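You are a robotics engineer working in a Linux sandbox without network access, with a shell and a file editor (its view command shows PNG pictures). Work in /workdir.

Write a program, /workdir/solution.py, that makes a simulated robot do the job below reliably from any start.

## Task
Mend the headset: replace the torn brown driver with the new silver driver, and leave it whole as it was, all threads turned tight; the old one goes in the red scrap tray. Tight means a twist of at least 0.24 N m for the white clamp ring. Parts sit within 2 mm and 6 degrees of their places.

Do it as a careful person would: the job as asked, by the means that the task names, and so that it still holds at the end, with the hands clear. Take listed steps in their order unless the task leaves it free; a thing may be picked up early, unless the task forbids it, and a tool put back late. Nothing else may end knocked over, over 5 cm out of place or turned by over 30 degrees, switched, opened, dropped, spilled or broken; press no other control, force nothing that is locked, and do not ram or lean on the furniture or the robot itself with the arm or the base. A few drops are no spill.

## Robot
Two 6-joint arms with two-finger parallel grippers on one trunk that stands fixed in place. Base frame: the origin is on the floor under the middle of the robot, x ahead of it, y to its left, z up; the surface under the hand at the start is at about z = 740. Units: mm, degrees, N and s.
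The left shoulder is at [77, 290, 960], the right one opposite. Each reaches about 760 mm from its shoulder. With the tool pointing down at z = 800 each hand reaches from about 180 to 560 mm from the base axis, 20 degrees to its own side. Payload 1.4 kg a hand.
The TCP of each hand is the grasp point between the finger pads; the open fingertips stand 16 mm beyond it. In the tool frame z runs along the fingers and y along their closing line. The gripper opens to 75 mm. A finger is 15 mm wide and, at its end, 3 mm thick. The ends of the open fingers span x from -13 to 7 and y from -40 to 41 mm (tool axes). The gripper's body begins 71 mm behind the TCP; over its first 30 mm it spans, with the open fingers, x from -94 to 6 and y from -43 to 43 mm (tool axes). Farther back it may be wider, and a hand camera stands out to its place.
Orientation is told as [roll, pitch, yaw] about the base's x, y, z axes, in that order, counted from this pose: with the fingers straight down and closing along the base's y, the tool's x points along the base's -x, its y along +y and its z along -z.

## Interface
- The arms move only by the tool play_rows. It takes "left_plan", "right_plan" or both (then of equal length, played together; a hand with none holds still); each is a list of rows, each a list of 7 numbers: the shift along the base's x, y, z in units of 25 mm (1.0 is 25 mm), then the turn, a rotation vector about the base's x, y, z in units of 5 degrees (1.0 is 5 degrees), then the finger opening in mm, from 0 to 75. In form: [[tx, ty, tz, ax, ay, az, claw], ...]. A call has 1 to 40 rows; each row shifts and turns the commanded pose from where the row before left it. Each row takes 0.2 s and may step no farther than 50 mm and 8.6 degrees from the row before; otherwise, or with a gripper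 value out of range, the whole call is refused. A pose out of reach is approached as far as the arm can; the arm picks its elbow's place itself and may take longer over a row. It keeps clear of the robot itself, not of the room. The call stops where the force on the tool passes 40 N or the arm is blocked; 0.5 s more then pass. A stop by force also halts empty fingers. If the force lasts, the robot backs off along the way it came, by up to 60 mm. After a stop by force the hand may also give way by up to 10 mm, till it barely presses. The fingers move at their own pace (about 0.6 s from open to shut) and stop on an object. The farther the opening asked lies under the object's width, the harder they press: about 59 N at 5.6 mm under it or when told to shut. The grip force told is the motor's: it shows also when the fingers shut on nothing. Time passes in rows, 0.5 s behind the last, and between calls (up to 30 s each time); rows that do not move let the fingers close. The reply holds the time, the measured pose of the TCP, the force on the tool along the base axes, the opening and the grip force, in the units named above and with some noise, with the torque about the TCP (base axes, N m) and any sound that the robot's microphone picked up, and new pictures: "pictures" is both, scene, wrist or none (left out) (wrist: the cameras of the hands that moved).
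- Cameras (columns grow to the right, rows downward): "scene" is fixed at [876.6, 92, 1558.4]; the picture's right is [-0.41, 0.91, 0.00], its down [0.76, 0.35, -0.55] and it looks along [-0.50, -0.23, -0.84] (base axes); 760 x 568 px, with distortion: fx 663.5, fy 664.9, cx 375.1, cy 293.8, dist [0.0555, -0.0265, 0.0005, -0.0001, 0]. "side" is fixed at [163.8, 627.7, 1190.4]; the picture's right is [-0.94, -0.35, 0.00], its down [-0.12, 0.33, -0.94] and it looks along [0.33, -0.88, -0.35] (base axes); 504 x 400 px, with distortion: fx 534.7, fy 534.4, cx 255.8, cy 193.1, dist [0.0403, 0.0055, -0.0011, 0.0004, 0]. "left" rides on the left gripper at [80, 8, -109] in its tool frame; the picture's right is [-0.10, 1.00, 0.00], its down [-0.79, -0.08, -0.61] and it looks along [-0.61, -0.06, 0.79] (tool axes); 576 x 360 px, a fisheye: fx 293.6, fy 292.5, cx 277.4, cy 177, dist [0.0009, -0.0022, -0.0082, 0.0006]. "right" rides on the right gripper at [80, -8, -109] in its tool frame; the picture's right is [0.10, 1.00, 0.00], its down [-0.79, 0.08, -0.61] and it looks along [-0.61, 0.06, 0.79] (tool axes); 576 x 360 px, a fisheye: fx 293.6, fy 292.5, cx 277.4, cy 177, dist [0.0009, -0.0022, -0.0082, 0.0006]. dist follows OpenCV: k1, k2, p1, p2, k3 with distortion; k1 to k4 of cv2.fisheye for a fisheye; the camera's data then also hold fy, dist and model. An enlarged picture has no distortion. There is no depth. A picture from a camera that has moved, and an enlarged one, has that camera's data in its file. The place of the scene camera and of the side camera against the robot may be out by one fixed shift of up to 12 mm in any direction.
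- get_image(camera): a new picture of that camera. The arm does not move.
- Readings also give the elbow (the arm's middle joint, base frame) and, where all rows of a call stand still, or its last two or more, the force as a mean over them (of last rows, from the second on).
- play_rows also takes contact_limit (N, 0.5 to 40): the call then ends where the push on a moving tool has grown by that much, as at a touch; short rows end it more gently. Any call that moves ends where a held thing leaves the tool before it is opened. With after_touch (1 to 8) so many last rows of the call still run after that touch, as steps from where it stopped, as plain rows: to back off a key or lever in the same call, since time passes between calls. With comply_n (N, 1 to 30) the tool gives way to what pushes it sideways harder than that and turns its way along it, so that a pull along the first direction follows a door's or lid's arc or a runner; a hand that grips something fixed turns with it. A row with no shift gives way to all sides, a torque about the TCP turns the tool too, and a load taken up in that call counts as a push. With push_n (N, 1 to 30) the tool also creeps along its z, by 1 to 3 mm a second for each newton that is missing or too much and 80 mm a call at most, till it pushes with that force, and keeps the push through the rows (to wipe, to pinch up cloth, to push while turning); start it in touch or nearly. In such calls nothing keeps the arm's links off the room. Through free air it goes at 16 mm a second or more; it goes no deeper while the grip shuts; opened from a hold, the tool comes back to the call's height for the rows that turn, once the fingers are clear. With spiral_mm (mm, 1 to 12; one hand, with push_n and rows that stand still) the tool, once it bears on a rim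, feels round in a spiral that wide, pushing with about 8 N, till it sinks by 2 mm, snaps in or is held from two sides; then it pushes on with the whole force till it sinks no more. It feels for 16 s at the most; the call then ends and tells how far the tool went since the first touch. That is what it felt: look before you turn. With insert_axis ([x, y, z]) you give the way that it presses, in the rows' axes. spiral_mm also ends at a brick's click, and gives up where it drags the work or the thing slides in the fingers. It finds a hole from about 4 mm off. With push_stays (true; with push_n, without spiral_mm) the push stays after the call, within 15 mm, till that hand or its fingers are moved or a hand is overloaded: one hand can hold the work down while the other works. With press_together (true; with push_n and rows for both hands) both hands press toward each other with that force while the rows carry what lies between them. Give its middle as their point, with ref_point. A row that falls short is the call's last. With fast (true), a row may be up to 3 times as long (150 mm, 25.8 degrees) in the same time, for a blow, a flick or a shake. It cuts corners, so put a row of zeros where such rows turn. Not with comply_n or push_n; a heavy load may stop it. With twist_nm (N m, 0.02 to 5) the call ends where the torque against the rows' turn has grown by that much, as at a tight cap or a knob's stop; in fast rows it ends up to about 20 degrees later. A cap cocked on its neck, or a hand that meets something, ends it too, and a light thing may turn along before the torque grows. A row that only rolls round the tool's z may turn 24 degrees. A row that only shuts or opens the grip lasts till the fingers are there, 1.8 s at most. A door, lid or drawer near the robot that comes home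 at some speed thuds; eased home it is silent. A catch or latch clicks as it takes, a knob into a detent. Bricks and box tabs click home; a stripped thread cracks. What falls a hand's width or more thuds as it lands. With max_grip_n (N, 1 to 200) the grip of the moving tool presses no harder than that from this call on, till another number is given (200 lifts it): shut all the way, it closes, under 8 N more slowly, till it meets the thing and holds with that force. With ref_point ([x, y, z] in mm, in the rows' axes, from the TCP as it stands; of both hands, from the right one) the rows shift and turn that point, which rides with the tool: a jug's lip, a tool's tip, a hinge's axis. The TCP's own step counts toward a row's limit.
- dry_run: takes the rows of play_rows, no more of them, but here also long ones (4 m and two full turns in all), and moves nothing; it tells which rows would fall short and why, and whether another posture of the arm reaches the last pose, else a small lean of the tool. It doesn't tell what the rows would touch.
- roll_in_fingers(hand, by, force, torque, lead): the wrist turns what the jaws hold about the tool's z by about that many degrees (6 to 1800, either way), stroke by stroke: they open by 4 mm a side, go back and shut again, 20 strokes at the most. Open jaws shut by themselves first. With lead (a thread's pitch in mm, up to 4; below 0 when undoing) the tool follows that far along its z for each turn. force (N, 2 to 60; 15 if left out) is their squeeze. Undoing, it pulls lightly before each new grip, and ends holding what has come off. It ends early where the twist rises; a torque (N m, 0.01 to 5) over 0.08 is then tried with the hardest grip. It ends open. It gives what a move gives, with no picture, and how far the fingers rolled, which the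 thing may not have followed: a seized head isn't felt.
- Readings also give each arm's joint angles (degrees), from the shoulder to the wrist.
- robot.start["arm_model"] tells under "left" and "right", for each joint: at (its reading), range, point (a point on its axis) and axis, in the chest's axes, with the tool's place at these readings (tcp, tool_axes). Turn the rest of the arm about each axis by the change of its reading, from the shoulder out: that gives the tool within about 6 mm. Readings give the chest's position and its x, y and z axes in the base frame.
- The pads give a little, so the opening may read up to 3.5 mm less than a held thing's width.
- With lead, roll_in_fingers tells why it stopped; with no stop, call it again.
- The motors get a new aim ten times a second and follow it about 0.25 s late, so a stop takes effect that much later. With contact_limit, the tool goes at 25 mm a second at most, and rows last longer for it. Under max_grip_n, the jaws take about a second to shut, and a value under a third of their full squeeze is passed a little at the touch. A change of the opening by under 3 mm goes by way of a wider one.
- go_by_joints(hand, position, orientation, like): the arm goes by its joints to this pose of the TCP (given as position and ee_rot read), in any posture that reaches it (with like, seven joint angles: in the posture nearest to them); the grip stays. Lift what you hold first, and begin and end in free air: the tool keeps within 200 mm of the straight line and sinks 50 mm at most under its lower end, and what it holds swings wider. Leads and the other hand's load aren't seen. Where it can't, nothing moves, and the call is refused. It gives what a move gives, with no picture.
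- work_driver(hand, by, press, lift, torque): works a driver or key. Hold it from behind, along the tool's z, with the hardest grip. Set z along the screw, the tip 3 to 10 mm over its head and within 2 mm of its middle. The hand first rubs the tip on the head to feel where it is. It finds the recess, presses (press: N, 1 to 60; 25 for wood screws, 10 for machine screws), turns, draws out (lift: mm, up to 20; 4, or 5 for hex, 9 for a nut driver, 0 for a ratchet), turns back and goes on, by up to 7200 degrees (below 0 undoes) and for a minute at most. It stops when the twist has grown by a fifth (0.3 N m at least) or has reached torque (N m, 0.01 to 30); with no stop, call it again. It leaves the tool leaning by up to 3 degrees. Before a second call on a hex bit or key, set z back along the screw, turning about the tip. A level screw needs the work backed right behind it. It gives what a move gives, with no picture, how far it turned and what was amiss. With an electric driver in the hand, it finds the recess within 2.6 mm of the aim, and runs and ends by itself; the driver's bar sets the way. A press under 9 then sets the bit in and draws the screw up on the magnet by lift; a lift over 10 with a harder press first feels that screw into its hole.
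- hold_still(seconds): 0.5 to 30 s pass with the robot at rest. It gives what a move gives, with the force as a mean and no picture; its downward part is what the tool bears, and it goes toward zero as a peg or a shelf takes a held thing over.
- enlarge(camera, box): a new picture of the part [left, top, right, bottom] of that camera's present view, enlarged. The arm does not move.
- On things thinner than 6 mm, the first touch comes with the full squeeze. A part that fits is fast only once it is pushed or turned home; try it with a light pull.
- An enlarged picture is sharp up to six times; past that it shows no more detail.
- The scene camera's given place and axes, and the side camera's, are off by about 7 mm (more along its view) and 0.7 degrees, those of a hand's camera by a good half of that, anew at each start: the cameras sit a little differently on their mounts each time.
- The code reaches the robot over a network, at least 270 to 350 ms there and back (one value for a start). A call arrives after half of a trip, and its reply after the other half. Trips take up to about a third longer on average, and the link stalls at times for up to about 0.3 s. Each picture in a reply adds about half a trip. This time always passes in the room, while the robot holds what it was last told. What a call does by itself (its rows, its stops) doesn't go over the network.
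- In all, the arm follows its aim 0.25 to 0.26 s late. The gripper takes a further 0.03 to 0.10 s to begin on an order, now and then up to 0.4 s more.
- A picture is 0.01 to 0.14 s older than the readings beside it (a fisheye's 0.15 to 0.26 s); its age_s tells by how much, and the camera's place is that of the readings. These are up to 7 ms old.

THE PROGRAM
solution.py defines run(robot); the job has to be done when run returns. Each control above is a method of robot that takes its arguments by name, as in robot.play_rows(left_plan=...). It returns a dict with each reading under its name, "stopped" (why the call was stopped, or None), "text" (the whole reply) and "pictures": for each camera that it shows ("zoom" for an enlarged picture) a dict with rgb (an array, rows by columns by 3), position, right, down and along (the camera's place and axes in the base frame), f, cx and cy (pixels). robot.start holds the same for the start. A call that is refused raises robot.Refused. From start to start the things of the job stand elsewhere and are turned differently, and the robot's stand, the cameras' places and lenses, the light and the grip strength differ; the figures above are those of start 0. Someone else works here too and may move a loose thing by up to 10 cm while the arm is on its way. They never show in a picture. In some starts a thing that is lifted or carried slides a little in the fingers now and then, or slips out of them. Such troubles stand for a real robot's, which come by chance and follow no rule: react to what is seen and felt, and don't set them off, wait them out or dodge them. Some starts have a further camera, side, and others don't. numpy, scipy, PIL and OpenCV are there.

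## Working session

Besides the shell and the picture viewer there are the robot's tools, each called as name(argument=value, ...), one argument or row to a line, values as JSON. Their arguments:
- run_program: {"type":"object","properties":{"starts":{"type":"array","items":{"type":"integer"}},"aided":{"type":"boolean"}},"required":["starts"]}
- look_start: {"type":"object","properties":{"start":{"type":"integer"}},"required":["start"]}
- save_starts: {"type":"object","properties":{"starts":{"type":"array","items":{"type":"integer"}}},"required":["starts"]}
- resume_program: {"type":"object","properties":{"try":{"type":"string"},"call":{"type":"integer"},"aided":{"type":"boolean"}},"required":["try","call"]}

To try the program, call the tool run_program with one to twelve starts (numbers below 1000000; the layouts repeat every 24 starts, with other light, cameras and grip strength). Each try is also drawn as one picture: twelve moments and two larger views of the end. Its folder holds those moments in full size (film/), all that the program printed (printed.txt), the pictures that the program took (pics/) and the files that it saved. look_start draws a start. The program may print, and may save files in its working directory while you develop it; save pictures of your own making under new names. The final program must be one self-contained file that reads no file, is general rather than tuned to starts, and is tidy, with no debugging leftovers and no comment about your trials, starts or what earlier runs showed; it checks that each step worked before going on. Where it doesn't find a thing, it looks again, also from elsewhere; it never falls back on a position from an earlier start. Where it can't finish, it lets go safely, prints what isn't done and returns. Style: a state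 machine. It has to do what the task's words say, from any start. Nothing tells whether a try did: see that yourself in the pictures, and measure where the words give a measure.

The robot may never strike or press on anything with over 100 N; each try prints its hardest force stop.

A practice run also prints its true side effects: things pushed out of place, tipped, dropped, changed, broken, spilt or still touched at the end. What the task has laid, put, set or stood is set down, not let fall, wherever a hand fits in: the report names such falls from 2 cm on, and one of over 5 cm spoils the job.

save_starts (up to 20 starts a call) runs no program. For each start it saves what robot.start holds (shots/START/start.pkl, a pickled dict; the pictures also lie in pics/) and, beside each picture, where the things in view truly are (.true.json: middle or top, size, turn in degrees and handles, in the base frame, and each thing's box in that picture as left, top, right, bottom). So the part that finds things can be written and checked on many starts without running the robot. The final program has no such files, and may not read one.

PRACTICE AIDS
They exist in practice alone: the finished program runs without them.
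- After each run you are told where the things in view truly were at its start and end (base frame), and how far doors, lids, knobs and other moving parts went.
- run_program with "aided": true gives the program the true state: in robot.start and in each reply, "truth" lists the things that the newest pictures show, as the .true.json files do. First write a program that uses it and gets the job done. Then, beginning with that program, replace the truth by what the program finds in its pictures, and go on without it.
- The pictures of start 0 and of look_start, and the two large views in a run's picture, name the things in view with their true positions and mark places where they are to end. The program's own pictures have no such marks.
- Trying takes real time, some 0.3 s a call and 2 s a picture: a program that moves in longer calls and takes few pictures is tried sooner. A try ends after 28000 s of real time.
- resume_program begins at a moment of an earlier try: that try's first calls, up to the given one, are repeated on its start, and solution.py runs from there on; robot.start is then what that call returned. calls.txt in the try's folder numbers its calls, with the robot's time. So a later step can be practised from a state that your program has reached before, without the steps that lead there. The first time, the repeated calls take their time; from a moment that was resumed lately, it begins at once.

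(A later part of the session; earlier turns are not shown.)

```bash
        hand.relax()
        hand.grip = None
        hand.open(min(opening, FULL_OPENING))
        hand.rise_to(height, pace=6)

    # -- carrying

    @staticmethod
    def carry(hand, top, yaw, over, above=22):
        """Bring the held part over the place for its top, passing over things of this height."""
        grip = hand.grip
        axes = attitude(yaw, grip.tilt)
        offset = axes @ grip.offset
        hand.hover(top - offset + above * UP, axes, over + 8 + grip.part.height - offset[2])
        if abs(hand.opening - grip.part.width) > 4:
            raise Setback(f"the {grip.part.name} has slipped")
        return axes

    @staticmethod
    def hide_held(hand):
        part, top = hand.grip.part, hand.tip + hand.axes @ hand.grip.offset
        hand.view.hide(np.vstack([top + (part.radius + 4) * CIRCLE + z * UP for z in (3, -part.height - 3)]))

    def lower_and_release(self, hand, top, axes):
        """Stand the held part where its top is to be and let go of it."""
        part = hand.grip.part
        goal = top - axes @ hand.grip.offset
        hand.align(goal, axes)
        hand.descend(goal, above=9)
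        hand.look()
        hand.descend(goal - 0.5 * UP, stall=4)
        if hand.tip[2] > goal[2] + 6:
            self.room.mark(top, part.radius, False)
            raise Setback(f"something lies under the {part.name}")
        self.places[part] = at(hand.tip + hand.axes @ hand.grip.offset, top[2]), True
        self.room.mark(top, part.radius + 3, False)
        self.let_go(hand, part.opening - 2, top[2] + 18)

    def put_down(self, hand, cost, allowed=lambda place: True):
        """Set the held part down on the bare spot that costs least."""
        part, tilt = hand.grip.part, hand.grip.tilt
        radius = part.aside + part.opening / 2 + 10
        for _ in range(4):
            spot = self.room.spot(radius, cost, lambda place: hand.reaches_out(at(place, part.height), tilt) and allowed(place))
            top = at(spot, part.height)
            axes = self.carry(hand, top, hand.outward(spot), self.stack_height(part), above=28)
            self.hide_held(hand)
            self.room.revise(hand.view, spot, radius)
            if self.room.clearance(spot) > radius - 10:
                return self.lower_and_release(hand, top, axes)
        raise Setback(f"no spot stays free for the {part.name}")

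    @staticmethod
    def stack_height(part):
        """The height of what stands on the cup while this part is off."""
        return {PAD: RING.seat, RING: GRILLE.seat, GRILLE: NEW_DRIVER.seat}.get(part, HEADSET_HEIGHT)

    def park(self, hand):
        """Set the held part down near the cup, on the hand's own side."""
        side = np.sign(hand.pivot[1] - self.other(hand).pivot[1])
        self.put_down(hand, lambda place: apart(place, self.cup) + 0.5 * apart(place, hand.pivot)
                      + 300 * (side * (place[1] - self.cup[1]) < 60))

    def pass_on(self, hand, taker, tilt):
        """Set the held part down where the taker reaches it with this tilt."""
        part, start = hand.grip.part, hand.tip
        self.put_down(hand, lambda place: apart(place, start) + 0.5 * apart(place, taker.pivot),
                      lambda place: taker.reaches_out(at(place, part.height + 15), tilt))

    def fetch(self, hand, part, least_tilt, most_tilt, depth):
        """Take up a loose part with a tilt in this range; it is first moved nearer if need be."""
        top = self.find(part)
        if hand.least_tilt(top) > most_tilt:
            self.survey()
            bearer = min(self.hands, key=lambda other: other.least_tilt(top))
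            if np.isinf(bearer.least_tilt(top)):
                raise Setback(f"the {part.name} is out of reach")
            self.pick_up(bearer, part, bearer.least_tilt(top), max(part.depth, 0.4 * part.height))
            self.pass_on(bearer, hand, least_tilt)
            top = self.find(part)
        self.pick_up(hand, part, max(least_tilt, hand.least_tilt(top)), depth)

    # -- putting together

    def put_on(self, part, rise=0.0):
        """Fetch a part, lower it onto the cup and let go of it."""
        hand = self.worker
        self.fetch(hand, part, self.tilt, max(self.tilt, MOST_SEATING_TILT), part.depth)
        if part in DRIVERS and not 2 < (hand.axes @ hand.grip.offset)[2] < 6:
            self.let_go(hand, part.opening, TRAVEL_HEIGHT)
            raise Setback("the fingers sit too deep or too high on the driver")

        def goal():
            if self.see_cup(hand)[1] is None and part is not PAD:
                raise Setback("the cup's dots do not show")
            self.see_held(hand)
            return at(self.cup, part.seat + rise) - axes @ hand.grip.offset

        for _ in range(3):
            axes = self.carry(hand, at(self.cup, part.seat + rise), hand.outward(self.cup), self.stack_height(part),
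                              above=part.entry + 20)
            aim = goal()
            hand.align(aim, axes)
            hand.descend(aim, above=part.entry + 5)
            hand.look()
            aim = goal()
            hand.descend(aim, above=part.entry)
            hand.look()
            if hand.centre(aim, 1.0):
                hand.descend(aim, stall=5)
                if hand.tip[2] < aim[2] + (6 if part is PAD else 2.8):
                    self.places[part] = self.cup, False
                    return self.let_go(hand, part.width + (20 if part is PAD else 9), part.seat + rise + 16)
        raise Setback(f"the {part.name} does not go down into its place")

    def seating(self, part, yaw=0):
        """How far a part on the cup is from its seat, in mm and in degrees; None if it is not there."""
        self.worker.claw = FULL_OPENING
        self.hover_over_cup(part, yaw)
        seen = self.see_on_cup(self.worker, part)
        return seen and (apart(seen.at_height(part.seat), self.cup), seen.lean)

    def press_pad(self, yaw):
        """Push the pad home with both open fingers on its crest."""
        hand = self.worker
        hand.claw = 72
        axes = self.hover_over_cup(PAD, yaw)
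        goal = at(self.cup, PAD.seat - 10)
        hand.align(goal, axes)
        hand.descend(goal, stall=4)
        for _ in range(3):
            hand.nudge(-9 * UP, pace=3)
        hand.rise_to(PAD.seat + 12)

    def stroke_span(self):
        """How far to either side of straight outward the worker can turn over the cup."""
        hand, tip = self.worker, at(self.cup, RING.seat - RING.depth)
        spans = range(80, 10, -10)
        return next((span for span in spans if all(hand.reaches(tip, hand.outward(tip) + side * span, self.tilt, 25)
                                                   for side in (-1, 1))), 20)

    def stroke(self, direction, step, done=lambda: False):
        """Grip the ring and turn it by one stroke of the wrist, or until done(); gives the angle."""
        hand, span = self.worker, self.stroke_span()
        hand.claw = RING.opening
        axes = self.hover_over_cup(RING, -direction * span)
        seen = self.see_on_cup(hand, RING)
        if seen is None:
            raise Setback("the clamp ring is not on the cup")
        goal = at(self.cup, np.clip(seen.over(self.cup)[2], RING.seat, RING.seat + 6) - RING.depth)
        hand.align(goal, axes)
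        hand.descend(goal, above=RING.depth + 4)
        hand.look()
        hand.centre(goal, 2.5)
        hand.descend(goal, stall=4)
        if hand.tip[2] > goal[2] + 3 or apart(hand.tip, goal) > 4:
            raise Setback("the fingers do not get round the clamp ring")
        hand.relax()
        hand.shut(200)
        if abs(hand.opening - RING.width) > 3:
            raise Setback(f"the fingers read {hand.opening:.1f} mm on the clamp ring")
        start = hand.yaw
        hand.nudge(-10 * UP, pace=5)
        for _ in range(int(2 * span / step)):
            hand.nudge(np.zeros(3), direction * step * UP)
            if done():
                break
        angle = abs(wrap(hand.yaw - start))
        self.let_go(hand, RING.opening, RING.seat + 12)
        return angle


# ---------------------------------------------------------------- the job

class Job(Bench):
    """The state machine: each state does a step, checks it and returns the next state."""

    TRIES = 8

    def __init__(self, robot):
        super().__init__(robot)
        self.unscrewed, self.to_unscrew = 0.0, 860.0
        self.done = {"take the torn driver out": False, "put the torn driver in the tray": False,
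                     "fit the new driver": False, "fit the grille": False,
                     "tighten the clamp ring": False, "fit the ear pad": False}

    def run(self):
        state, tries = self.get_bearings, {}
        while state is not None:
            name = state.__name__.replace("_", " ")
            tries[name] = tries.get(name, 0) + 1
            if tries[name] > self.TRIES:
                print(f"Giving up at: {name}")
                break
            try:
                print(name)
                state = state()
            except (Setback, self.robot.Refused) as setback:
                print(f"  setback: {setback}")
                self.empty_hands()
        self.withdraw()
        missing = [step for step, done in self.done.items() if not done]
        print("Not done: " + "; ".join(missing) if missing else "The headset is mended.")

    def empty_hands(self):
        """Set down what a hand still holds, open it and lift it clear."""
        for hand in self.hands if self.located else ():
            for _ in range(3):
                try:
                    if hand.grip and hand.opening < 4:
                        self.places[hand.grip.part] = hand.tip, False
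                        hand.grip = None
                    if hand.grip:
                        self.put_down(hand, lambda place: apart(place, hand.tip))
                    if hand.tip[2] < TRAVEL_HEIGHT - 2:
                        self.let_go(hand, max(hand.claw, hand.opening + 10), TRAVEL_HEIGHT)
                    break
                except (Setback, self.robot.Refused) as setback:
                    print(f"  setback: {setback}")

    def withdraw(self):
        for hand in self.hands if self.located else ():
            try:
                if not hand.grip:
                    self.rest(hand)
            except (Setback, self.robot.Refused) as setback:
                print(f"  setback: {setback}")

    # -- states

    def get_bearings(self):
        if not self.located:
            self.locate_hands()
        at_start = self.room.bare
        self.survey()
        self.room.bare |= at_start
        for hand in self.overviews(np.zeros(3)):
            pad = self.spy(hand, PAD, PAD.seat)
            if pad is not None:
                break
        else:
            raise Setback("the headset is not to be seen")
        self.cup = at(pad, 0)
        self.worker, self.helper = sorted(self.hands, key=lambda hand: apart(hand.pivot, self.cup))
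        self.tilt = self.worker.least_tilt(at(self.cup, 35))
        if np.isinf(self.tilt):
            raise Setback("the headset is out of reach")
        return self.take_pad_off

    def take_pad_off(self):
        lifted = self.take_off(PAD)
        if lifted:
            self.park(self.worker)
        elif lifted is False or self.see_cup(self.worker)[1] is None:
            raise Setback("the ear pad is not off")
        return self.unscrew_ring

    def unscrew_ring(self):
        while self.unscrewed < self.to_unscrew:
            self.unscrewed += max(self.stroke(+1, 20), 20)
        return self.take_ring_off

    def take_ring_off(self):
        lifted = self.take_off(RING)
        if lifted is False:
            self.to_unscrew = self.unscrewed + 200
            return self.unscrew_ring
        if lifted:
            self.park(self.worker)
        return self.take_grille_off

    def take_grille_off(self):
        lifted = self.take_off(GRILLE)
        if lifted is False:
            raise Setback("the grille sticks")
        if lifted:
            self.park(self.worker)
        return self.take_old_driver_out

    def take_old_driver_out(self):
        lifted = self.take_off(OLD_DRIVER)
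        if lifted is False or (lifted is None and OLD_DRIVER not in self.places):
            raise Setback("the torn driver is not out")
        if lifted:
            self.pass_on(self.worker, self.helper, MOST_SEATING_TILT)
        self.done["take the torn driver out"] = True
        return self.scrap_old_driver

    def scrap_old_driver(self):
        tray = self.find_tray()
        hand = min(self.hands, key=lambda hand: apart(hand.pivot, tray))
        top = at(tray, ground(tray) + TRAY_FLOOR + OLD_DRIVER.height)
        tilt = hand.least_tilt(top)
        if np.isinf(tilt):
            raise Setback("the scrap tray is out of reach")
        self.fetch(hand, OLD_DRIVER, tilt, tilt + 14, 0.4 * OLD_DRIVER.height)
        for _ in range(3):
            axes = self.carry(hand, top, hand.outward(top), HEADSET_HEIGHT, above=34)
            self.hide_held(hand)
            tray = find_tray(hand.view)
            if tray is None:
                break
            shift, top = apart(tray, top), at(tray, top[2])
            if shift < 10:
                self.lower_and_release(hand, top, axes)
                return self.check_tray
        raise Setback("the scrap tray is no longer where it was")

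    def check_tray(self):
        for hand in self.overviews(self.places[OLD_DRIVER][0]):
            tray, top = find_tray(hand.view), self.spy(hand, OLD_DRIVER, TRAY_FLOOR + OLD_DRIVER.height)
            if tray is not None and top is not None:
                self.places[OLD_DRIVER] = top, True
                self.done["put the torn driver in the tray"] = apart(tray, top) < 40
                return self.fit_new_driver if apart(tray, top) < 40 else self.scrap_old_driver
        raise Setback("the torn driver is not to be seen")

    def fit(self, part, limit, rise=0.0):
        """Put a part on the cup unless it sits there; one that sits badly is taken off again."""
        if part not in self.places or apart(self.places[part][0], self.cup) > 50 or self.seating(part) is None:
            self.put_on(part, rise)
        misfit = self.seating(part)
        if misfit is None:
            raise Setback(f"the {part.name} is not on the cup")
        if misfit[0] > limit[0] or misfit[1] > limit[1]:
            if self.take_off(part):
                self.park(self.worker)
            raise Setback(f"the {part.name} sat {misfit[0]:.1f} mm and {misfit[1]:.1f} degrees off its seat")

    def fit_new_driver(self):
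        self.fit(NEW_DRIVER, limit=(1.6, 4))
        self.done["fit the new driver"] = True
        return self.fit_grille

    def fit_grille(self):
        self.fit(GRILLE, limit=(1.8, 4))
        self.done["fit the grille"] = True
        return self.set_ring_on

    def set_ring_on(self):
        self.fit(RING, limit=(THREAD_RISE + 3, 5), rise=THREAD_RISE)
        return self.tighten_ring

    def tighten_ring(self):
        hand, twists, turned = self.worker, [], 0.0

        def tight():
            running = np.clip(np.median(twists), 0.05, 0.35) if twists else 0.15
            return bool(twists) and twists[-1] > running + TIGHT_TWIST

        def feel():
            twists.append(hand.twist)
            return tight()

        while not tight() and turned < 1400:
            turned += max(self.stroke(-1, 10, feel), 20)
        misfit = self.seating(RING)
        if tight() and misfit and misfit[0] < 1.6 and misfit[1] < 3:
            self.done["tighten the clamp ring"] = True
            return self.fit_pad
        print("  the clamp ring has not gone down tight; it is taken off again")
        self.unscrewed, self.to_unscrew = 0.0, min(turned, 760) + 100
        return self.undo_ring

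    def undo_ring(self):
        self.unscrew_ring()
        lifted = self.take_off(RING)
        if lifted is False:
            self.to_unscrew = self.unscrewed + 200
            return self.undo_ring
        if lifted:
            self.park(self.worker)
        return self.fit_grille

    def fit_pad(self):
        if apart(self.places[PAD][0], self.cup) > 50 or self.seating(PAD) is None:
            self.put_on(PAD)
        span = min(self.stroke_span(), 45)
        for yaw in (-span, span):
            self.press_pad(yaw)
        misfits = [self.seating(PAD, yaw) for yaw in (span, -span)]
        if all(misfit and misfit[0] < 2.5 and misfit[1] < 3 for misfit in misfits):
            self.done["fit the ear pad"] = True
            return None
        if self.take_off(PAD):
            self.park(self.worker)
        raise Setback("the ear pad has not gone home")


def run(robot):
    Job(robot).run()
E
cd ..; python3 build.py; sed -i 's/part\.edges/part.looks.edges/' ov.py; cat > t1.py <<'E'
# offline: search for pad, driver, tray in the start views
import pickle,lib1,time
from sol import *
np.set_printoptions(precision=1,suppress=True,linewidth=200)
class Rb: pass
for n in range(0,24):
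    S=pickle.load(open(f'/workdir/shots/{n}/start.pkl','rb')); rb=Rb(); rb.start=S; A,O=lib1.board(n); T=lib1.truths(n); B=lambda k:(A.T@(np.array(T[k]['centre'])-O))[:2]
    for h in ('left','right'):
        H=Hand(rb,h); H.set_mat(A,O); ok=H.localise(H.view,doubt=80); v=H.view; t=time.time()
        P=search(v,PAD,57.5); D=search(v,NEW_DRIVER,16); t1=time.time(); Y=find_tray(v)
        print(n,h,ok,'pad',[round(apart(p,B('grey ear pad'))) for p in P],'drv',[round(apart(p,B('new silver driver'))) for p in D],'tray',None if Y is None else round(apart(Y,B('red scrap tray'))),f'{t1-t:.1f} {time.time()-t1:.1f}',end='   ')
    print()
E
python3 t1.py
```

```text
0 left True pad [0] drv [2, 85] tray 3 6.5 0.9   0 right True pad [2] drv [4, 275] tray 0 6.6 1.3   
1 left True pad [2] drv [2] tray 3 6.6 1.3   1 right True pad [2] drv [4, 350, 355] tray 3 6.5 1.2   
2 left True pad [0] drv [] tray 1 5.4 1.0   2 right True pad [] drv [2, 307] tray 2 6.4 1.2   
3 left True pad [] drv [1, 47] tray 3 5.8 1.2   3 right True pad [] drv [1] tray 3 6.5 1.3   
4 left True pad [0, 335] drv [2] tray 4 6.6 1.2   4 right True pad [2] drv [1, 93, 275] tray 3 5.8 1.2   
5 left True pad [2] drv [2] tray 3 6.1 1.3   5 right True pad [] drv [] tray 3 5.7 1.0   
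6 left True pad [2] drv [1] tray 3 6.1 1.1   6 right True pad [] drv [1] tray 3 6.1 1.2   
7 left True pad [2] drv [4, 181] tray 2 6.1 1.0   7 right True pad [2, 184] drv [0] tray 0 6.1 1.3   
8 left True pad [2] drv [0, 162] tray 2 5.4 0.9   8 right True pad [2] drv [4, 250, 256] tray 0 6.0 1.2   
9 left True pad [2] drv [227, 249, 199] tray 2 5.8 1.2   9 right True pad [] drv [2] tray 4 5.7 1.2   
10 left True pad [0] drv [2] tray 3 6.6 1.1   10 right True pad [2] drv [2, 383, 347] tray 3 5.7 1.2   
11 left True pad [5] drv [4, 112, 239, 199, 197] tray None 4.6 0.9   11 right True pad [3] drv [0, 349] tray 3 5.3 1.0   
12 left True pad [] drv [0, 231] tray 4 6.1 1.2   12 right True pad [2] drv [4] tray 0 5.4 1.1   
13 left True pad [2] drv [] tray 3 5.6 1.1   13 right True pad [2] drv [3, 337] tray 1 5.9 1.1   
14 left True pad [22] drv [0, 206, 226] tray None 4.9 1.0   14 right True pad [] drv [0] tray 3 4.8 1.0   
15 left True pad [3] drv [1] tray 2 5.5 1.1   15 right True pad [2] drv [4, 336, 342, 302] tray 0 7.1 1.3   
16 left True pad [2] drv [278] tray 2 4.6 1.0   16 right True pad [] drv [1] tray 2 5.1 1.1   
17 left True pad [0] drv [4, 50, 171, 153, 137] tray None 4.0 0.9   17 right True pad [2] drv [3, 282, 285] tray 0 6.0 1.1   
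18 left True pad [2] drv [2, 235] tray 2 6.5 1.2   18 right True pad [] drv [1] tray 2 5.8 1.4   
19 left True pad [2] drv [1] tray 2 6.8 1.1   19 right True pad [] drv [2] tray 0 5.4 1.1   
20 left True pad [2] drv [1] tray 2 6.5 1.3   20 right True pad [2] drv [1, 379, 389] tray 0 6.6 1.3   
21 left True pad [0] drv [159, 178] tray 2 6.6 1.2   21 right True pad [2] drv [2, 271, 280] tray 3 5.9 1.2   
22 left True pad [4] drv [268, 102] tray 3 5.8 1.2   22 right True pad [] drv [1] tray 4 5.1 1.1   
23 left True pad [] drv [145, 129] tray 8 5.3 1.2   23 right True pad [] drv [4, 149] tray 4 5.3 1.1   
```

```bash
cd /workdir/dev; wc -l src/*; cat src/a_base.py
```

```text
  322 src/a_base.py
  290 src/b_hand.py
  261 src/c_parts.py
  703 src/d_job.py
 1576 total
"""Replace the torn driver of a one-ear headset.

All places are given in the mat's frame: origin in the middle of the teal mat, x away from the
robot, y along the mat to the left, z up, in mm.  The arms' own readings are several millimetres
and degrees off, so each hand finds its true pose from the mat's grid and finds the parts in the
same picture.  The job itself is the state machine in class Job.
"""
import copy
from dataclasses import dataclass

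import cv2
import numpy as np
from scipy.ndimage import map_coordinates
from scipy.optimize import least_squares
from scipy.spatial.transform import Rotation

UP = np.array([0.0, 0.0, 1.0])
FINGERS_DOWN = np.diag([-1.0, 1.0, -1.0])
CIRCLE = np.array([[np.cos(angle), np.sin(angle), 0] for angle in np.radians(range(0, 360, 10))])

MAT_HALF = np.array([156.0, 396.0])
MAT_THICKNESS = 12.0
TABLE_HEIGHT = 740.0
GRID_PITCH = 50


class Setback(Exception):
    """A step did not work out; the state machine looks again and retries."""


# ---------------------------------------------------------------- geometry

def rotation(vector):
    """Rotation matrix of a rotation vector in degrees."""
    return Rotation.from_rotvec(vector, degrees=True).as_matrix()


def rotation_vector(matrix):
    return Rotation.from_matrix(matrix).as_rotvec(degrees=True)


def attitude(yaw, tilt):
    """Tool axes with the fingers leaning by tilt towards the heading yaw and closing level."""
    return rotation([0, 0, yaw]) @ rotation([0, -tilt, 0]) @ FINGERS_DOWN


def heading(vector):
    return float(np.degrees(np.arctan2(vector[1], vector[0])))


def wrap(angle):
    return (angle + 180) % 360 - 180


def at(place, z):
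    return np.array([place[0], place[1], z], float)


def apart(a, b=(0.0, 0.0)):
    """Level distance between two places."""
    return float(np.hypot(a[0] - b[0], a[1] - b[1]))


def ground(place):
    """Height of the surface at a place: the mat, or the table beside it."""
    return 0.0 if np.all(np.abs(place[:2]) < MAT_HALF + 4) else -MAT_THICKNESS


def robust(residuals):
    """Residuals for least_squares that give outliers little weight."""
    return np.sign(residuals) * np.sqrt(np.log1p(residuals ** 2))


class Kinematics:
    """The arm's model, to tell which poses it reaches with room to spare."""

    JOINTS = [0, 1, 3, 4, 5, 6]
    LEAST_ELBOW_BEND = 42
    LIMIT_MARGIN = 5

    def __init__(self, start, name):
        model = start["arm_model"][name]
        chest = np.array(start["chest position"])
        self.rest = np.array(model["at"])[self.JOINTS]
        self.points = np.array(model["point"])[self.JOINTS] + chest
        self.axes = np.array(model["axis"])[self.JOINTS]
        self.axes /= np.linalg.norm(self.axes, axis=1, keepdims=True)
        self.tcp = np.array(model["tcp"]) + chest
        self.tool = Rotation.from_matrix(np.array(model["tool_axes"]).T).as_matrix()
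        limits = np.array(model["range"], float)[self.JOINTS]
        self.low, self.high = limits[:, 0] + self.LIMIT_MARGIN, limits[:, 1] - self.LIMIT_MARGIN
        self.low[2] = self.LEAST_ELBOW_BEND

    def forward(self, angles):
        turn, shift, axes, points = np.eye(3), np.zeros(3), [], []
        steps = rotation(self.axes * (angles - self.rest)[:, None])
        for axis, point, step in zip(self.axes, self.points, steps):
            axes.append(turn @ axis)
            points.append(turn @ point + shift)
            shift = turn @ (point - step @ point) + shift
            turn = turn @ step
        tcp = turn @ self.tcp + shift
        jacobian = np.vstack([np.radians(np.cross(axes, tcp - points)).T, 3 * np.array(axes).T])
        return tcp, turn @ self.tool, jacobian

    def reaches(self, tcp, tool):
        angles = self.rest.copy()
        for _ in range(30):
            now, now_tool, jacobian = self.forward(angles)
            error = np.r_[tcp - now, 3 * rotation_vector(tool @ now_tool.T)]
            if np.linalg.norm(error) < 0.5:
                return bool(np.all((angles > self.low) & (angles < self.high)))
            step = jacobian.T @ np.linalg.solve(jacobian @ jacobian.T + 0.03 * np.eye(6), error)
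            angles += step * min(1, 20 / np.abs(step).max())
            angles[2] = max(angles[2], 15)
        return False


# ---------------------------------------------------------------- pictures

class View:
    """A picture with its lens, the camera's pose and two colour measures.

    warmth is log(red / the mean of green and blue) and light is log(red), both counted from the
    mat's colour.  Warmth hardly changes in shadow: 0 on the mat, about 0.4 on anything grey.
    """

    def __init__(self, picture, mat_colour=None):
        self.rgb = picture["rgb"]
        self.focal = np.array([picture["f"], picture.get("fy", picture["f"])])
        self.centre = np.array([picture["cx"], picture["cy"]])
        self.fisheye = picture.get("model") == "fisheye"
        self.dist = picture.get("dist")
        axes = np.c_[picture["right"], picture["down"], picture["along"]]
        self.axes = Rotation.from_matrix(axes).as_matrix()
        self.position = np.array(picture["position"], float)
        logs = np.log(cv2.GaussianBlur(self.rgb.astype(np.float32), (0, 0), 0.8) + 4)
        self.warmth = logs[..., 0] - (logs[..., 1] + logs[..., 2]) / 2
        if mat_colour is None:
            teal = (self.warmth < min(-0.2, np.percentile(self.warmth, 8) + 0.15)) & (self.rgb[..., 1] > 60)
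            mat_colour = np.median(logs[teal], axis=0) if teal.any() else np.log([115, 180, 178])
        self.mat_colour = mat_colour
        self.warmth -= mat_colour[0] - (mat_colour[1] + mat_colour[2]) / 2
        self.light = logs[..., 0] - mat_colour[0]
        self.clear = np.ones_like(self.light)

    @property
    def mat(self):
        return (self.warmth < 0.16) & (self.light > -1.0) & (self.clear > 0)

    def posed(self, axes, position):
        view = copy.copy(self)
        view.axes, view.position = axes, position
        return view

    def nudged(self, change):
        """The view with the camera turned by change[:3] and shifted by change[3:]."""
        return self.posed(rotation(change[:3]) @ self.axes, self.position + change[3:])

    def project(self, points):
        local = (np.asarray(points, float) - self.position) @ self.axes
        across, depth = local[..., :2], local[..., 2]
        if self.fisheye:
            radius = np.linalg.norm(across, axis=-1)
            angle = np.minimum(np.arctan2(radius, depth), 1.5)
            scale = angle * np.polyval([*self.dist[::-1], 1], angle ** 2) / np.maximum(radius, 1e-9)
        else:
            scale = 1 / np.maximum(depth, 1e-3)
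            if self.dist is not None:
                square = np.minimum((across ** 2).sum(-1) * scale ** 2, 1)
                scale = scale * np.polyval([self.dist[4], self.dist[1], self.dist[0], 1], square)
        return self.centre + self.focal * across * scale[..., None]

    def rays(self, pixels):
        flat = (np.asarray(pixels, float) - self.centre) / self.focal
        if self.fisheye:
            angle = radius = np.linalg.norm(flat, axis=-1)
            for _ in range(6):
                angle = radius / np.polyval([*self.dist[::-1], 1], angle ** 2)
            flat = flat * (np.tan(angle) / np.maximum(radius, 1e-9))[..., None]
        rays = np.concatenate([flat, np.ones_like(flat[..., :1])], axis=-1) @ self.axes.T
        return rays / np.linalg.norm(rays, axis=-1, keepdims=True)

    def on_plane(self, pixels, z):
        rays = self.rays(pixels)
        return self.position + rays * ((z - self.position[2]) / np.minimum(rays[..., 2:], -0.05))

    def pixels_per_mm(self, point):
        return self.focal[0] / np.linalg.norm(point - self.position)

    def hide(self, points):
        """Mark the outline of these points as hidden."""
        hull = cv2.convexHull(np.clip(self.project(points), -5000, 5000).astype(np.int32))
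        cv2.fillConvexPoly(self.clear, hull, 0)


def sample(image, pixels):
    """Values of an image at fractional pixels; 0 outside it."""
    return map_coordinates(image.astype(np.float32), [pixels[..., 1], pixels[..., 0]], order=1)


def line_normals(view, points, directions):
    """Pixels of these points, the picture's step for 1 mm along each line, and the lines' normals."""
    pixels = view.project(points)
    steps = view.project(points + directions) - pixels
    normals = np.c_[-steps[:, 1], steps[:, 0]] / (np.linalg.norm(steps, axis=1, keepdims=True) + 1e-9)
    return pixels, steps, normals


def plane_points(xs, ys, z):
    x, y = np.meshgrid(xs, ys, indexing="ij")
    return np.dstack([x, y, np.full(x.shape, float(z))])


# ---------------------------------------------------------------- the mat

POSE_DOUBT = np.array([3.0, 3.0, 3.0, 12.0, 12.0, 12.0])


def best_rectangle(evidence, half, middle, reach, cell):
    """Mean evidence, axes and middle of the level rectangle that covers the most evidence."""
    square = plane_points(*[np.arange(-reach, reach, cell)] * 2, 0)
    best = (-np.inf, None, None)
    for yaw in range(-90, 90, 3):
        axes = rotation([0, 0, yaw])
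        points = middle + square @ axes.T
        cover = cv2.blur(evidence(points), tuple(int(side / cell) * 2 + 1 for side in half[::-1]), borderType=cv2.BORDER_CONSTANT)
        if cover.max() > best[0]:
            best = (cover.max(), axes, points[np.unravel_index(cover.argmax(), cover.shape)])
    return best


def find_mat(views):
    """Rough axes and origin of the mat in the base frame, from views posed in the base frame."""
    votes = [np.where(view.mat, 1.0, np.where(view.light > 0, -0.4, 0.0)) for view in views]

    def evidence(points):
        return np.clip(sum(sample(vote, view.project(points)) for vote, view in zip(votes, views)), -0.4, 1)

    score, axes, origin = best_rectangle(evidence, MAT_HALF, np.array([400, 0, TABLE_HEIGHT + MAT_THICKNESS]), 750, 8)
    if score < 0.25:
        raise Setback("the mat is not in view")
    return axes, origin


def fit_mat_outline(view):
    """The view, posed so that the mat's border lies where the picture shows it."""
    mat = cv2.morphologyEx(view.mat.astype(np.uint8), cv2.MORPH_OPEN, np.ones((3, 3)))
    outlines = [c[::2, 0] for c in cv2.findContours(mat, cv2.RETR_EXTERNAL, cv2.CHAIN_APPROX_NONE)[0] if len(c) > 60]
    if not outlines:
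        return view
    pixels = np.vstack(outlines).astype(float)
    soft = cv2.GaussianBlur(mat.astype(np.float32), (0, 0), 2)
    outward = -np.c_[sample(cv2.Sobel(soft, -1, 1, 0), pixels), sample(cv2.Sobel(soft, -1, 0, 1), pixels)]
    outward /= np.linalg.norm(outward, axis=1, keepdims=True) + 1e-9
    table = (view.warmth > 0.2) & (view.light > -0.1)
    border = np.all([sample(table, pixels + step * outward) > 0.5 for step in (3, 9)], axis=0)
    border &= sample(view.mat, pixels + 16 * outward) < 0.5
    pixels = (pixels + 0.5 * outward)[border]

    def residuals(change, scale):
        moved = view.nudged(change)
        points = moved.on_plane(pixels, 0)
        slant = view.focal[0] * moved.position[2] / ((points - moved.position) ** 2).sum(1)
        return np.r_[robust(np.max(np.abs(points[:, :2]) - MAT_HALF, axis=1) * slant / scale), change / POSE_DOUBT]

    change = np.zeros(6)
    for scale in (20, 8, 3, 1.5):
        change = least_squares(residuals, change, args=(scale,), x_scale=POSE_DOUBT, max_nfev=20).x
    return view.nudged(change)


def grid_samples():
    lines_x, lines_y = [np.arange(-(half - 10) // GRID_PITCH + 1, (half - 10) // GRID_PITCH + 1) * GRID_PITCH
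                        for half in MAT_HALF]
    along_y = plane_points(lines_x, np.arange(-385, 386, 6), 0).reshape(-1, 3)
    along_x = plane_points(np.arange(-147, 148, 6), lines_y, 0).reshape(-1, 3)
    return np.vstack([along_y, along_x]), np.repeat([[0, 1.0, 0], [1.0, 0, 0]], [len(along_y), len(along_x)], axis=0)


GRID_POINTS, GRID_DIRECTIONS = grid_samples()


def fit_mat_grid(view, windows):
    """The view posed by the mat's grid lines, and the number of line pieces that agree with it.

    In each pass the lines are sought within so many pixels of where the pose so far puts them.
    """
    mat = cv2.erode(view.mat.astype(np.uint8), np.ones((5, 5)), borderValue=0).astype(np.float32)
    grey = np.log(cv2.GaussianBlur(view.rgb.astype(np.float32) @ np.float32([0.55, 0.3, 0.15]), (0, 0), 0.7) + 4)
    change, agreeing = np.zeros(6), 0
    for window in windows:
        moved = view.nudged(change)
        pixels, steps, normals = line_normals(moved, GRID_POINTS, GRID_DIRECTIONS)
        to_next_line = moved.project(GRID_POINTS + GRID_PITCH * GRID_DIRECTIONS[:, [1, 0, 2]]) - pixels
        free = np.abs((to_next_line * normals).sum(1)) > 2.5 * window
        for side in (-1, 0, 1):
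            free &= sample(mat, pixels + side * min(window, 6) * normals) > 0.9
        if free.sum() < 30:
            continue
        points, pixels, steps, normals = GRID_POINTS[free], pixels[free], steps[free], normals[free]
        offsets = np.linspace(-window, window, 2 * max(12, int(window)) + 1)
        across = pixels[:, None] + offsets[:, None] * normals[:, None]
        flank = (np.maximum(2.5, 0.9 * np.linalg.norm(steps, axis=1))[:, None] * normals)[:, None]
        along = np.linspace(-6, 6, 11)[:, None, None, None] * steps[:, None]
        left, middle, right = [sample(grey, across + side * flank + along).mean(0) for side in (-1, 0, 1)]
        ridge = (middle - (left + right) / 2) * (middle > np.maximum(left, right) + 0.005) * (sample(mat, across) > 0.9)
        peak = ridge.argmax(1)
        found = (peak > 0) & (peak < len(offsets) - 1)
        points, normals = points[found], normals[found]
        seen = pixels[found] + offsets[peak[found], None] * normals

        def residuals(change, scale):
            misses = ((view.nudged(change).project(points) - seen) * normals).sum(1)
            return np.r_[robust(misses / scale), change / POSE_DOUBT]

        for scale in (window / 4, max(0.35, window / 14)):
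            fit = least_squares(residuals, change, args=(scale,), x_scale=POSE_DOUBT, max_nfev=25)
            change = fit.x
        agreeing = int((np.abs(fit.fun[:-6]) < 1).sum())
    return view.nudged(change), agreeing
```

```bash
cd /workdir/dev; cat src/b_hand.py
```

```text
# ---------------------------------------------------------------- the hands

TIP = np.array([1.5, 0.0, 14.5])
FULL_OPENING = 75.0
LEAST_TILT = 12

# Corners of one finger in tool axes, with y counted from its gripping face.
FINGER_CORNERS = np.array([[6.99, 0, 14.68], [-4.14, 0, 14.46], [7.04, 2.83, 14.0], [7.24, 7.5, -12.94],
                           [7.59, 16.02, -34.02], [-28.53, 0, -14.37], [8, 24, -54], [-62, 0, -54]])
FINGER_EDGES = [(4, 3), (3, 2), (0, 1), (1, 5)]


def finger(side, opening):
    return (FINGER_CORNERS + [0, opening / 2, 0]) * [1, side, 1]


def fit_fingers(views, opening, change, windows):
    """How the camera must be nudged, in tool axes, for the fingers' edges to match these views."""
    points, directions, sides = [], [], []
    for side in (-1, 1):
        corners = finger(side, opening)
        for a, b in FINGER_EDGES:
            length = np.linalg.norm(corners[b] - corners[a])
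            for share in np.linspace(0.1, 0.9, int(length)):
                points.append(corners[a] + share * (corners[b] - corners[a]))
                directions.append((corners[b] - corners[a]) / length)
                sides.append([side])
    points, directions = np.array(points), np.array(directions)
    greys = [cv2.GaussianBlur(view.rgb.astype(np.float32).mean(2), (0, 0), 0.6) for view in views]
    doubt = np.array([0.17, 0.17, 0.17, 5, 5, 5])
    for window in windows:
        edges = []
        for view, grey in zip(views, greys):
            scale = view.focal[0] / 300
            pixels, _, normals = line_normals(view.nudged(change), points, directions)
            normals = normals * sides
            offsets = np.arange(-window * scale, window * scale + 0.01, 0.25)
            across = pixels[:, None] + offsets[:, None] * normals[:, None]
            peak = (sample(grey, across + 0.75 * normals[:, None]) - sample(grey, across - 0.75 * normals[:, None])).argmax(1)
            seen = pixels + offsets[peak, None] * normals
            inside, outside = sample(grey, seen - 3 * normals), sample(grey, seen + 3 * normals)
            found = (peak > 0) & (peak < len(offsets) - 1) & (inside > 0) & (outside > 1.8 * inside)
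            edges.append((view, points[found], seen[found], normals[found] / scale ** 0.5))

        def residuals(change):
            misses = [((view.nudged(change).project(p) - seen) * normals).sum(1) for view, p, seen, normals in edges]
            return np.r_[robust(np.concatenate(misses) / (0.15 * window)), change / doubt]

        change = least_squares(residuals, change, x_scale=[0.5, 0.5, 0.5, 1, 1, 1]).x
    return change


class Hand:
    """One arm, steered by the middle of its finger ends (the tip) in the mat's frame."""

    def __init__(self, robot, name):
        self.robot, self.name = robot, name
        self.kinematics = Kinematics(robot.start, name)
        self.read(robot.start)
        self.aim_tcp, self.aim_tool = self.tcp, self.tool
        self.claw = FULL_OPENING
        self.grip = None
        self.reach_known = {}
        self.view = View(robot.start["pictures"][name])
        self.mat_colour = self.view.mat_colour
        self.mount_axes = self.tool.T @ self.view.axes
        self.mount_place = self.tool.T @ (self.view.position - self.tcp)

    def read(self, reply):
        self.tcp = np.array(reply[f"{self.name}_position"], float)
        self.tool = Rotation.from_euler("xyz", reply[f"{self.name}_ee_rot"], degrees=True).as_matrix() @ FINGERS_DOWN
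        self.joints = [float(angle) for angle in reply[f"{self.name}_joint angles"]]
        self.twist = float(reply[f"{self.name}_wrist_torque"][2])
        self.opening = float(reply[f"{self.name}_gripper_width"])

    def set_mat(self, axes, origin):
        """Take the mat's pose in the base frame; looks correct what follows from it."""
        self.mat_axes, self.mat_origin = axes, origin
        self.axes_fix, self.tip_fix = axes.T, -axes.T @ origin

    def correct(self, tip, axes):
        """Take this as the true pose that goes with the present readings."""
        self.axes_fix, self.tip_fix = axes @ self.tool.T, tip - self.mat_axes.T @ self.read_tip

    @property
    def read_tip(self):
        return self.tcp + self.tool @ TIP

    @property
    def tip(self):
        return self.mat_axes.T @ self.read_tip + self.tip_fix

    @property
    def axes(self):
        return self.axes_fix @ self.tool

    @property
    def yaw(self):
        return heading(self.axes[:, 1]) - 90

    @property
    def pivot(self):
        """Where the arm's first axis stands."""
        return self.mat_axes.T @ (self.kinematics.points[0] - self.mat_origin)

    def outward(self, place):
        """The heading in which the arm reaches out to a place."""
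        return heading(at(place, 0) - self.pivot)

    def reaches(self, tip, yaw, tilt, headroom=60):
        tool = self.mat_axes @ attitude(yaw, tilt)
        tcp = self.mat_axes @ tip + self.mat_origin - tool @ TIP
        return all(self.kinematics.reaches(tcp + lift * UP, tool) for lift in (0, headroom))

    def reaches_out(self, place, tilt):
        """Whether the arm can work at a place with the tool leaning straight outward."""
        key = (round(apart(place, self.pivot) / 8), round(place[2] / 15), round(tilt))
        if key not in self.reach_known:
            self.reach_known[key] = self.reaches(place, self.outward(place), tilt)
        return self.reach_known[key]

    def least_tilt(self, place):
        return next((tilt for tilt in range(LEAST_TILT, 46, 2) if self.reaches_out(place, tilt)), np.inf)

    # -- seeing

    def calibrate(self):
        """Find how the camera sits on its mount from the fingers' outlines."""
        wide = self.view.posed(self.mount_axes, self.mount_place)
        change = fit_fingers([wide], self.opening, np.zeros(6), (20, 12, 6, 3, 2))
        ends = [wide.nudged(change).project([2, side * (self.opening / 2 + 3), -3]) for side in (-1, 1)]
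        close = [self.enlarge(end, 55).posed(self.mount_axes, self.mount_place) for end in ends]
        mounted = wide.nudged(fit_fingers(close, self.opening, change, (2, 1, 1)))
        self.mount_axes, self.mount_place = mounted.axes, mounted.position

    def enlarge(self, pixel, half):
        height, width = self.view.rgb.shape[:2]
        half = int(np.clip(half, 48, height // 2 - 1))
        x, y = np.clip(pixel, half, [width - half, height - half]).astype(int).tolist()
        reply = self.robot.enlarge(camera=self.name, box=[x - half, y - half, x + half, y + half])
        return View(reply["pictures"]["zoom"], self.mat_colour)

    def as_mounted(self, view):
        """The view at the camera's present pose, with the fingers marked as hiding what is behind."""
        view = view.posed(self.axes @ self.mount_axes, self.tip + self.axes @ (self.mount_place - TIP))
        view.clear = np.ones_like(view.light)
        for side in (-1, 1):
            view.hide(self.tip + (finger(side, self.opening) - TIP) @ self.axes.T)
        view.clear = cv2.erode(view.clear, np.ones((5, 5)))
        return view

    def localise(self, view, doubt=28):
        """Correct the hand's pose by the mat in this view; tells whether that worked."""
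        guess = self.as_mounted(view)
        fits = [fit_mat_grid(guess, (24, 12, 6, 3, 2))]
        if guess.position[2] > 230 or fits[0][1] < 80:
            fits.append(fit_mat_grid(fit_mat_outline(guess), (8, 5, 3, 2)))
        self.view = guess
        for fitted, agreeing in sorted(fits, key=lambda fit: -fit[1]):
            axes = fitted.axes @ self.mount_axes.T
            tip = fitted.position - axes @ (self.mount_place - TIP)
            if agreeing >= 40 and np.linalg.norm(tip - self.tip) < doubt:
                self.correct(tip, axes)
                self.view = fitted
                return True
        return False

    def look(self):
        reply = self.play([np.zeros(6)], pictures="wrist")
        return self.localise(View(reply["pictures"][self.name], self.mat_colour))

    def zoom(self, point, radius):
        """An enlarged view of so many mm round a point, from the pose of the last look."""
        return self.as_mounted(self.enlarge(self.view.project(point), radius * self.view.pixels_per_mm(point)))

    # -- moving

    def play(self, steps, **options):
        """Play steps (shift in mm and turn in degrees, base axes) with the present claw order."""
        rows = [[*(step[:3] / 25).tolist(), *(step[3:] / 5).tolist(), float(self.claw)] for step in steps]
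        reply = self.robot.play_rows(**{f"{self.name}_plan": rows}, **options)
        self.read(reply)
        if reply["stopped"] or "out of reach" in reply["text"]:
            self.regain_aim()
            raise Setback(f"the {self.name} arm was stopped: {reply['stopped'] or 'out of reach'}")
        return reply

    def regain_aim(self):
        """After a stop the commanded pose is unknown: command the pose that is read."""
        self.aim_tcp, self.aim_tool = self.tcp, self.tool
        angles = Rotation.from_matrix(self.tool @ FINGERS_DOWN).as_euler("xyz", degrees=True)
        try:
            self.read(self.robot.go_by_joints(hand=self.name, position=self.tcp.tolist(),
                                              orientation=angles.tolist(), like=self.joints))
        except self.robot.Refused:
            pass

    def nudge(self, shift, turn=(0, 0, 0), pace=20, rest=0):
        """Shift the commanded tip and turn the tool about it (mat axes), at pace mm a row at most."""
        shift, turn = self.mat_axes @ np.asarray(shift, float), self.axes_fix.T @ np.asarray(turn, float)
        count = int(max(1, np.ceil(np.linalg.norm(shift) / pace), np.ceil(np.linalg.norm(turn) / 6)))
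        steps = []
        for _ in range(count):
            tool = rotation(turn / count) @ self.aim_tool
            step = shift / count + (self.aim_tool - tool) @ TIP
            steps.append(np.r_[step, turn / count])
            self.aim_tcp, self.aim_tool = self.aim_tcp + step, tool
        steps += [np.zeros(6)] * rest
        for first in range(0, len(steps), 40):
            self.play(steps[first:first + 40])

    @property
    def lag(self):
        """How far the tip is read from where it is commanded."""
        return self.mat_axes.T @ (self.read_tip - self.aim_tcp - self.aim_tool @ TIP)

    def move(self, tip, axes, pace=20):
        """Command a pose outright; joint friction leaves the tip up to a centimetre off it."""
        self.nudge(tip - self.tip + self.lag, rotation_vector(axes @ (self.axes_fix @ self.aim_tool).T), pace, rest=1)

    def relax(self):
        """Bring the command near to where the arm stands, so that it neither pushes nor creeps."""
        self.nudge(0.75 * self.lag, 0.75 * self.axes_fix @ rotation_vector(self.tool @ self.aim_tool.T))

    def rise_to(self, z, pace=10):
        for _ in range(5):
            if self.tip[2] > z - 2:
                return
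            self.nudge(max(z - self.tip[2] + self.lag[2] + 6, 4) * UP, pace=pace)
        raise Setback(f"the {self.name} hand does not come up")

    def hover(self, tip, axes, clearance):
        """Travel with the tip over the height clearance, come down to this pose and look."""
        height = max(tip[2] + 16, clearance + 10)
        self.rise_to(clearance)
        self.move(at(tip, height), axes)
        self.nudge((tip[2] - 7 - height) * UP, pace=11, rest=1)
        if not self.look():
            self.nudge(15 * UP, rest=1)
            if not self.look():
                raise Setback(f"the {self.name} hand does not see the mat's grid")

    def align(self, goal, axes):
        """Bring the tip over the goal and the tool to these axes."""
        for _ in range(4):
            miss, turn = at(goal - self.tip, 0), rotation_vector(axes @ self.axes.T)
            if apart(miss) < 2 and np.linalg.norm(turn[:2]) < 1.2 and abs(turn[2]) < 4:
                break
            self.nudge(0.8 * miss, 0.9 * turn, rest=1)

    def descend(self, goal, above=0.0, stall=12.0):
        """Step down to so far above the goal, steering sideways; False if something is in the way.

        Short steps, all downward, keep the joints' friction on one side, so that the tip lands
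        within about a millimetre.
        """
        unanswered = 0.0
        for _ in range(40):
            miss, height = goal - self.tip, self.tip[2]
            left = -miss[2] - above
            if left < (0.6 if above == 0 else 1.5):
                return True
            if unanswered > stall:
                break
            step = min(np.clip(0.35 * -miss[2], 2, 7), 0.8 * left)
            self.nudge([*np.clip(0.5 * miss[:2], -2, 2), -step])
            unanswered = unanswered + step if height - self.tip[2] < min(0.5, 0.3 * step) else 0.0
        return False

    def centre(self, goal, tolerance):
        """Correct sideways until a look shows the tip over the goal."""
        for _ in range(4):
            if apart(goal, self.tip) < tolerance:
                return True
            for _ in range(4):
                self.nudge(at(np.clip(0.6 * (goal - self.tip), -2.5, 2.5), 0))
                if apart(goal, self.tip) < 0.7 * tolerance:
                    break
            self.look()
        return apart(goal, self.tip) < tolerance

    def open(self, width):
        self.claw = width
        self.play([np.zeros(6)] * 4)

    def shut(self, force):
        self.claw = 0
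        self.play([np.zeros(6)] * 9, max_grip_n=force)
```

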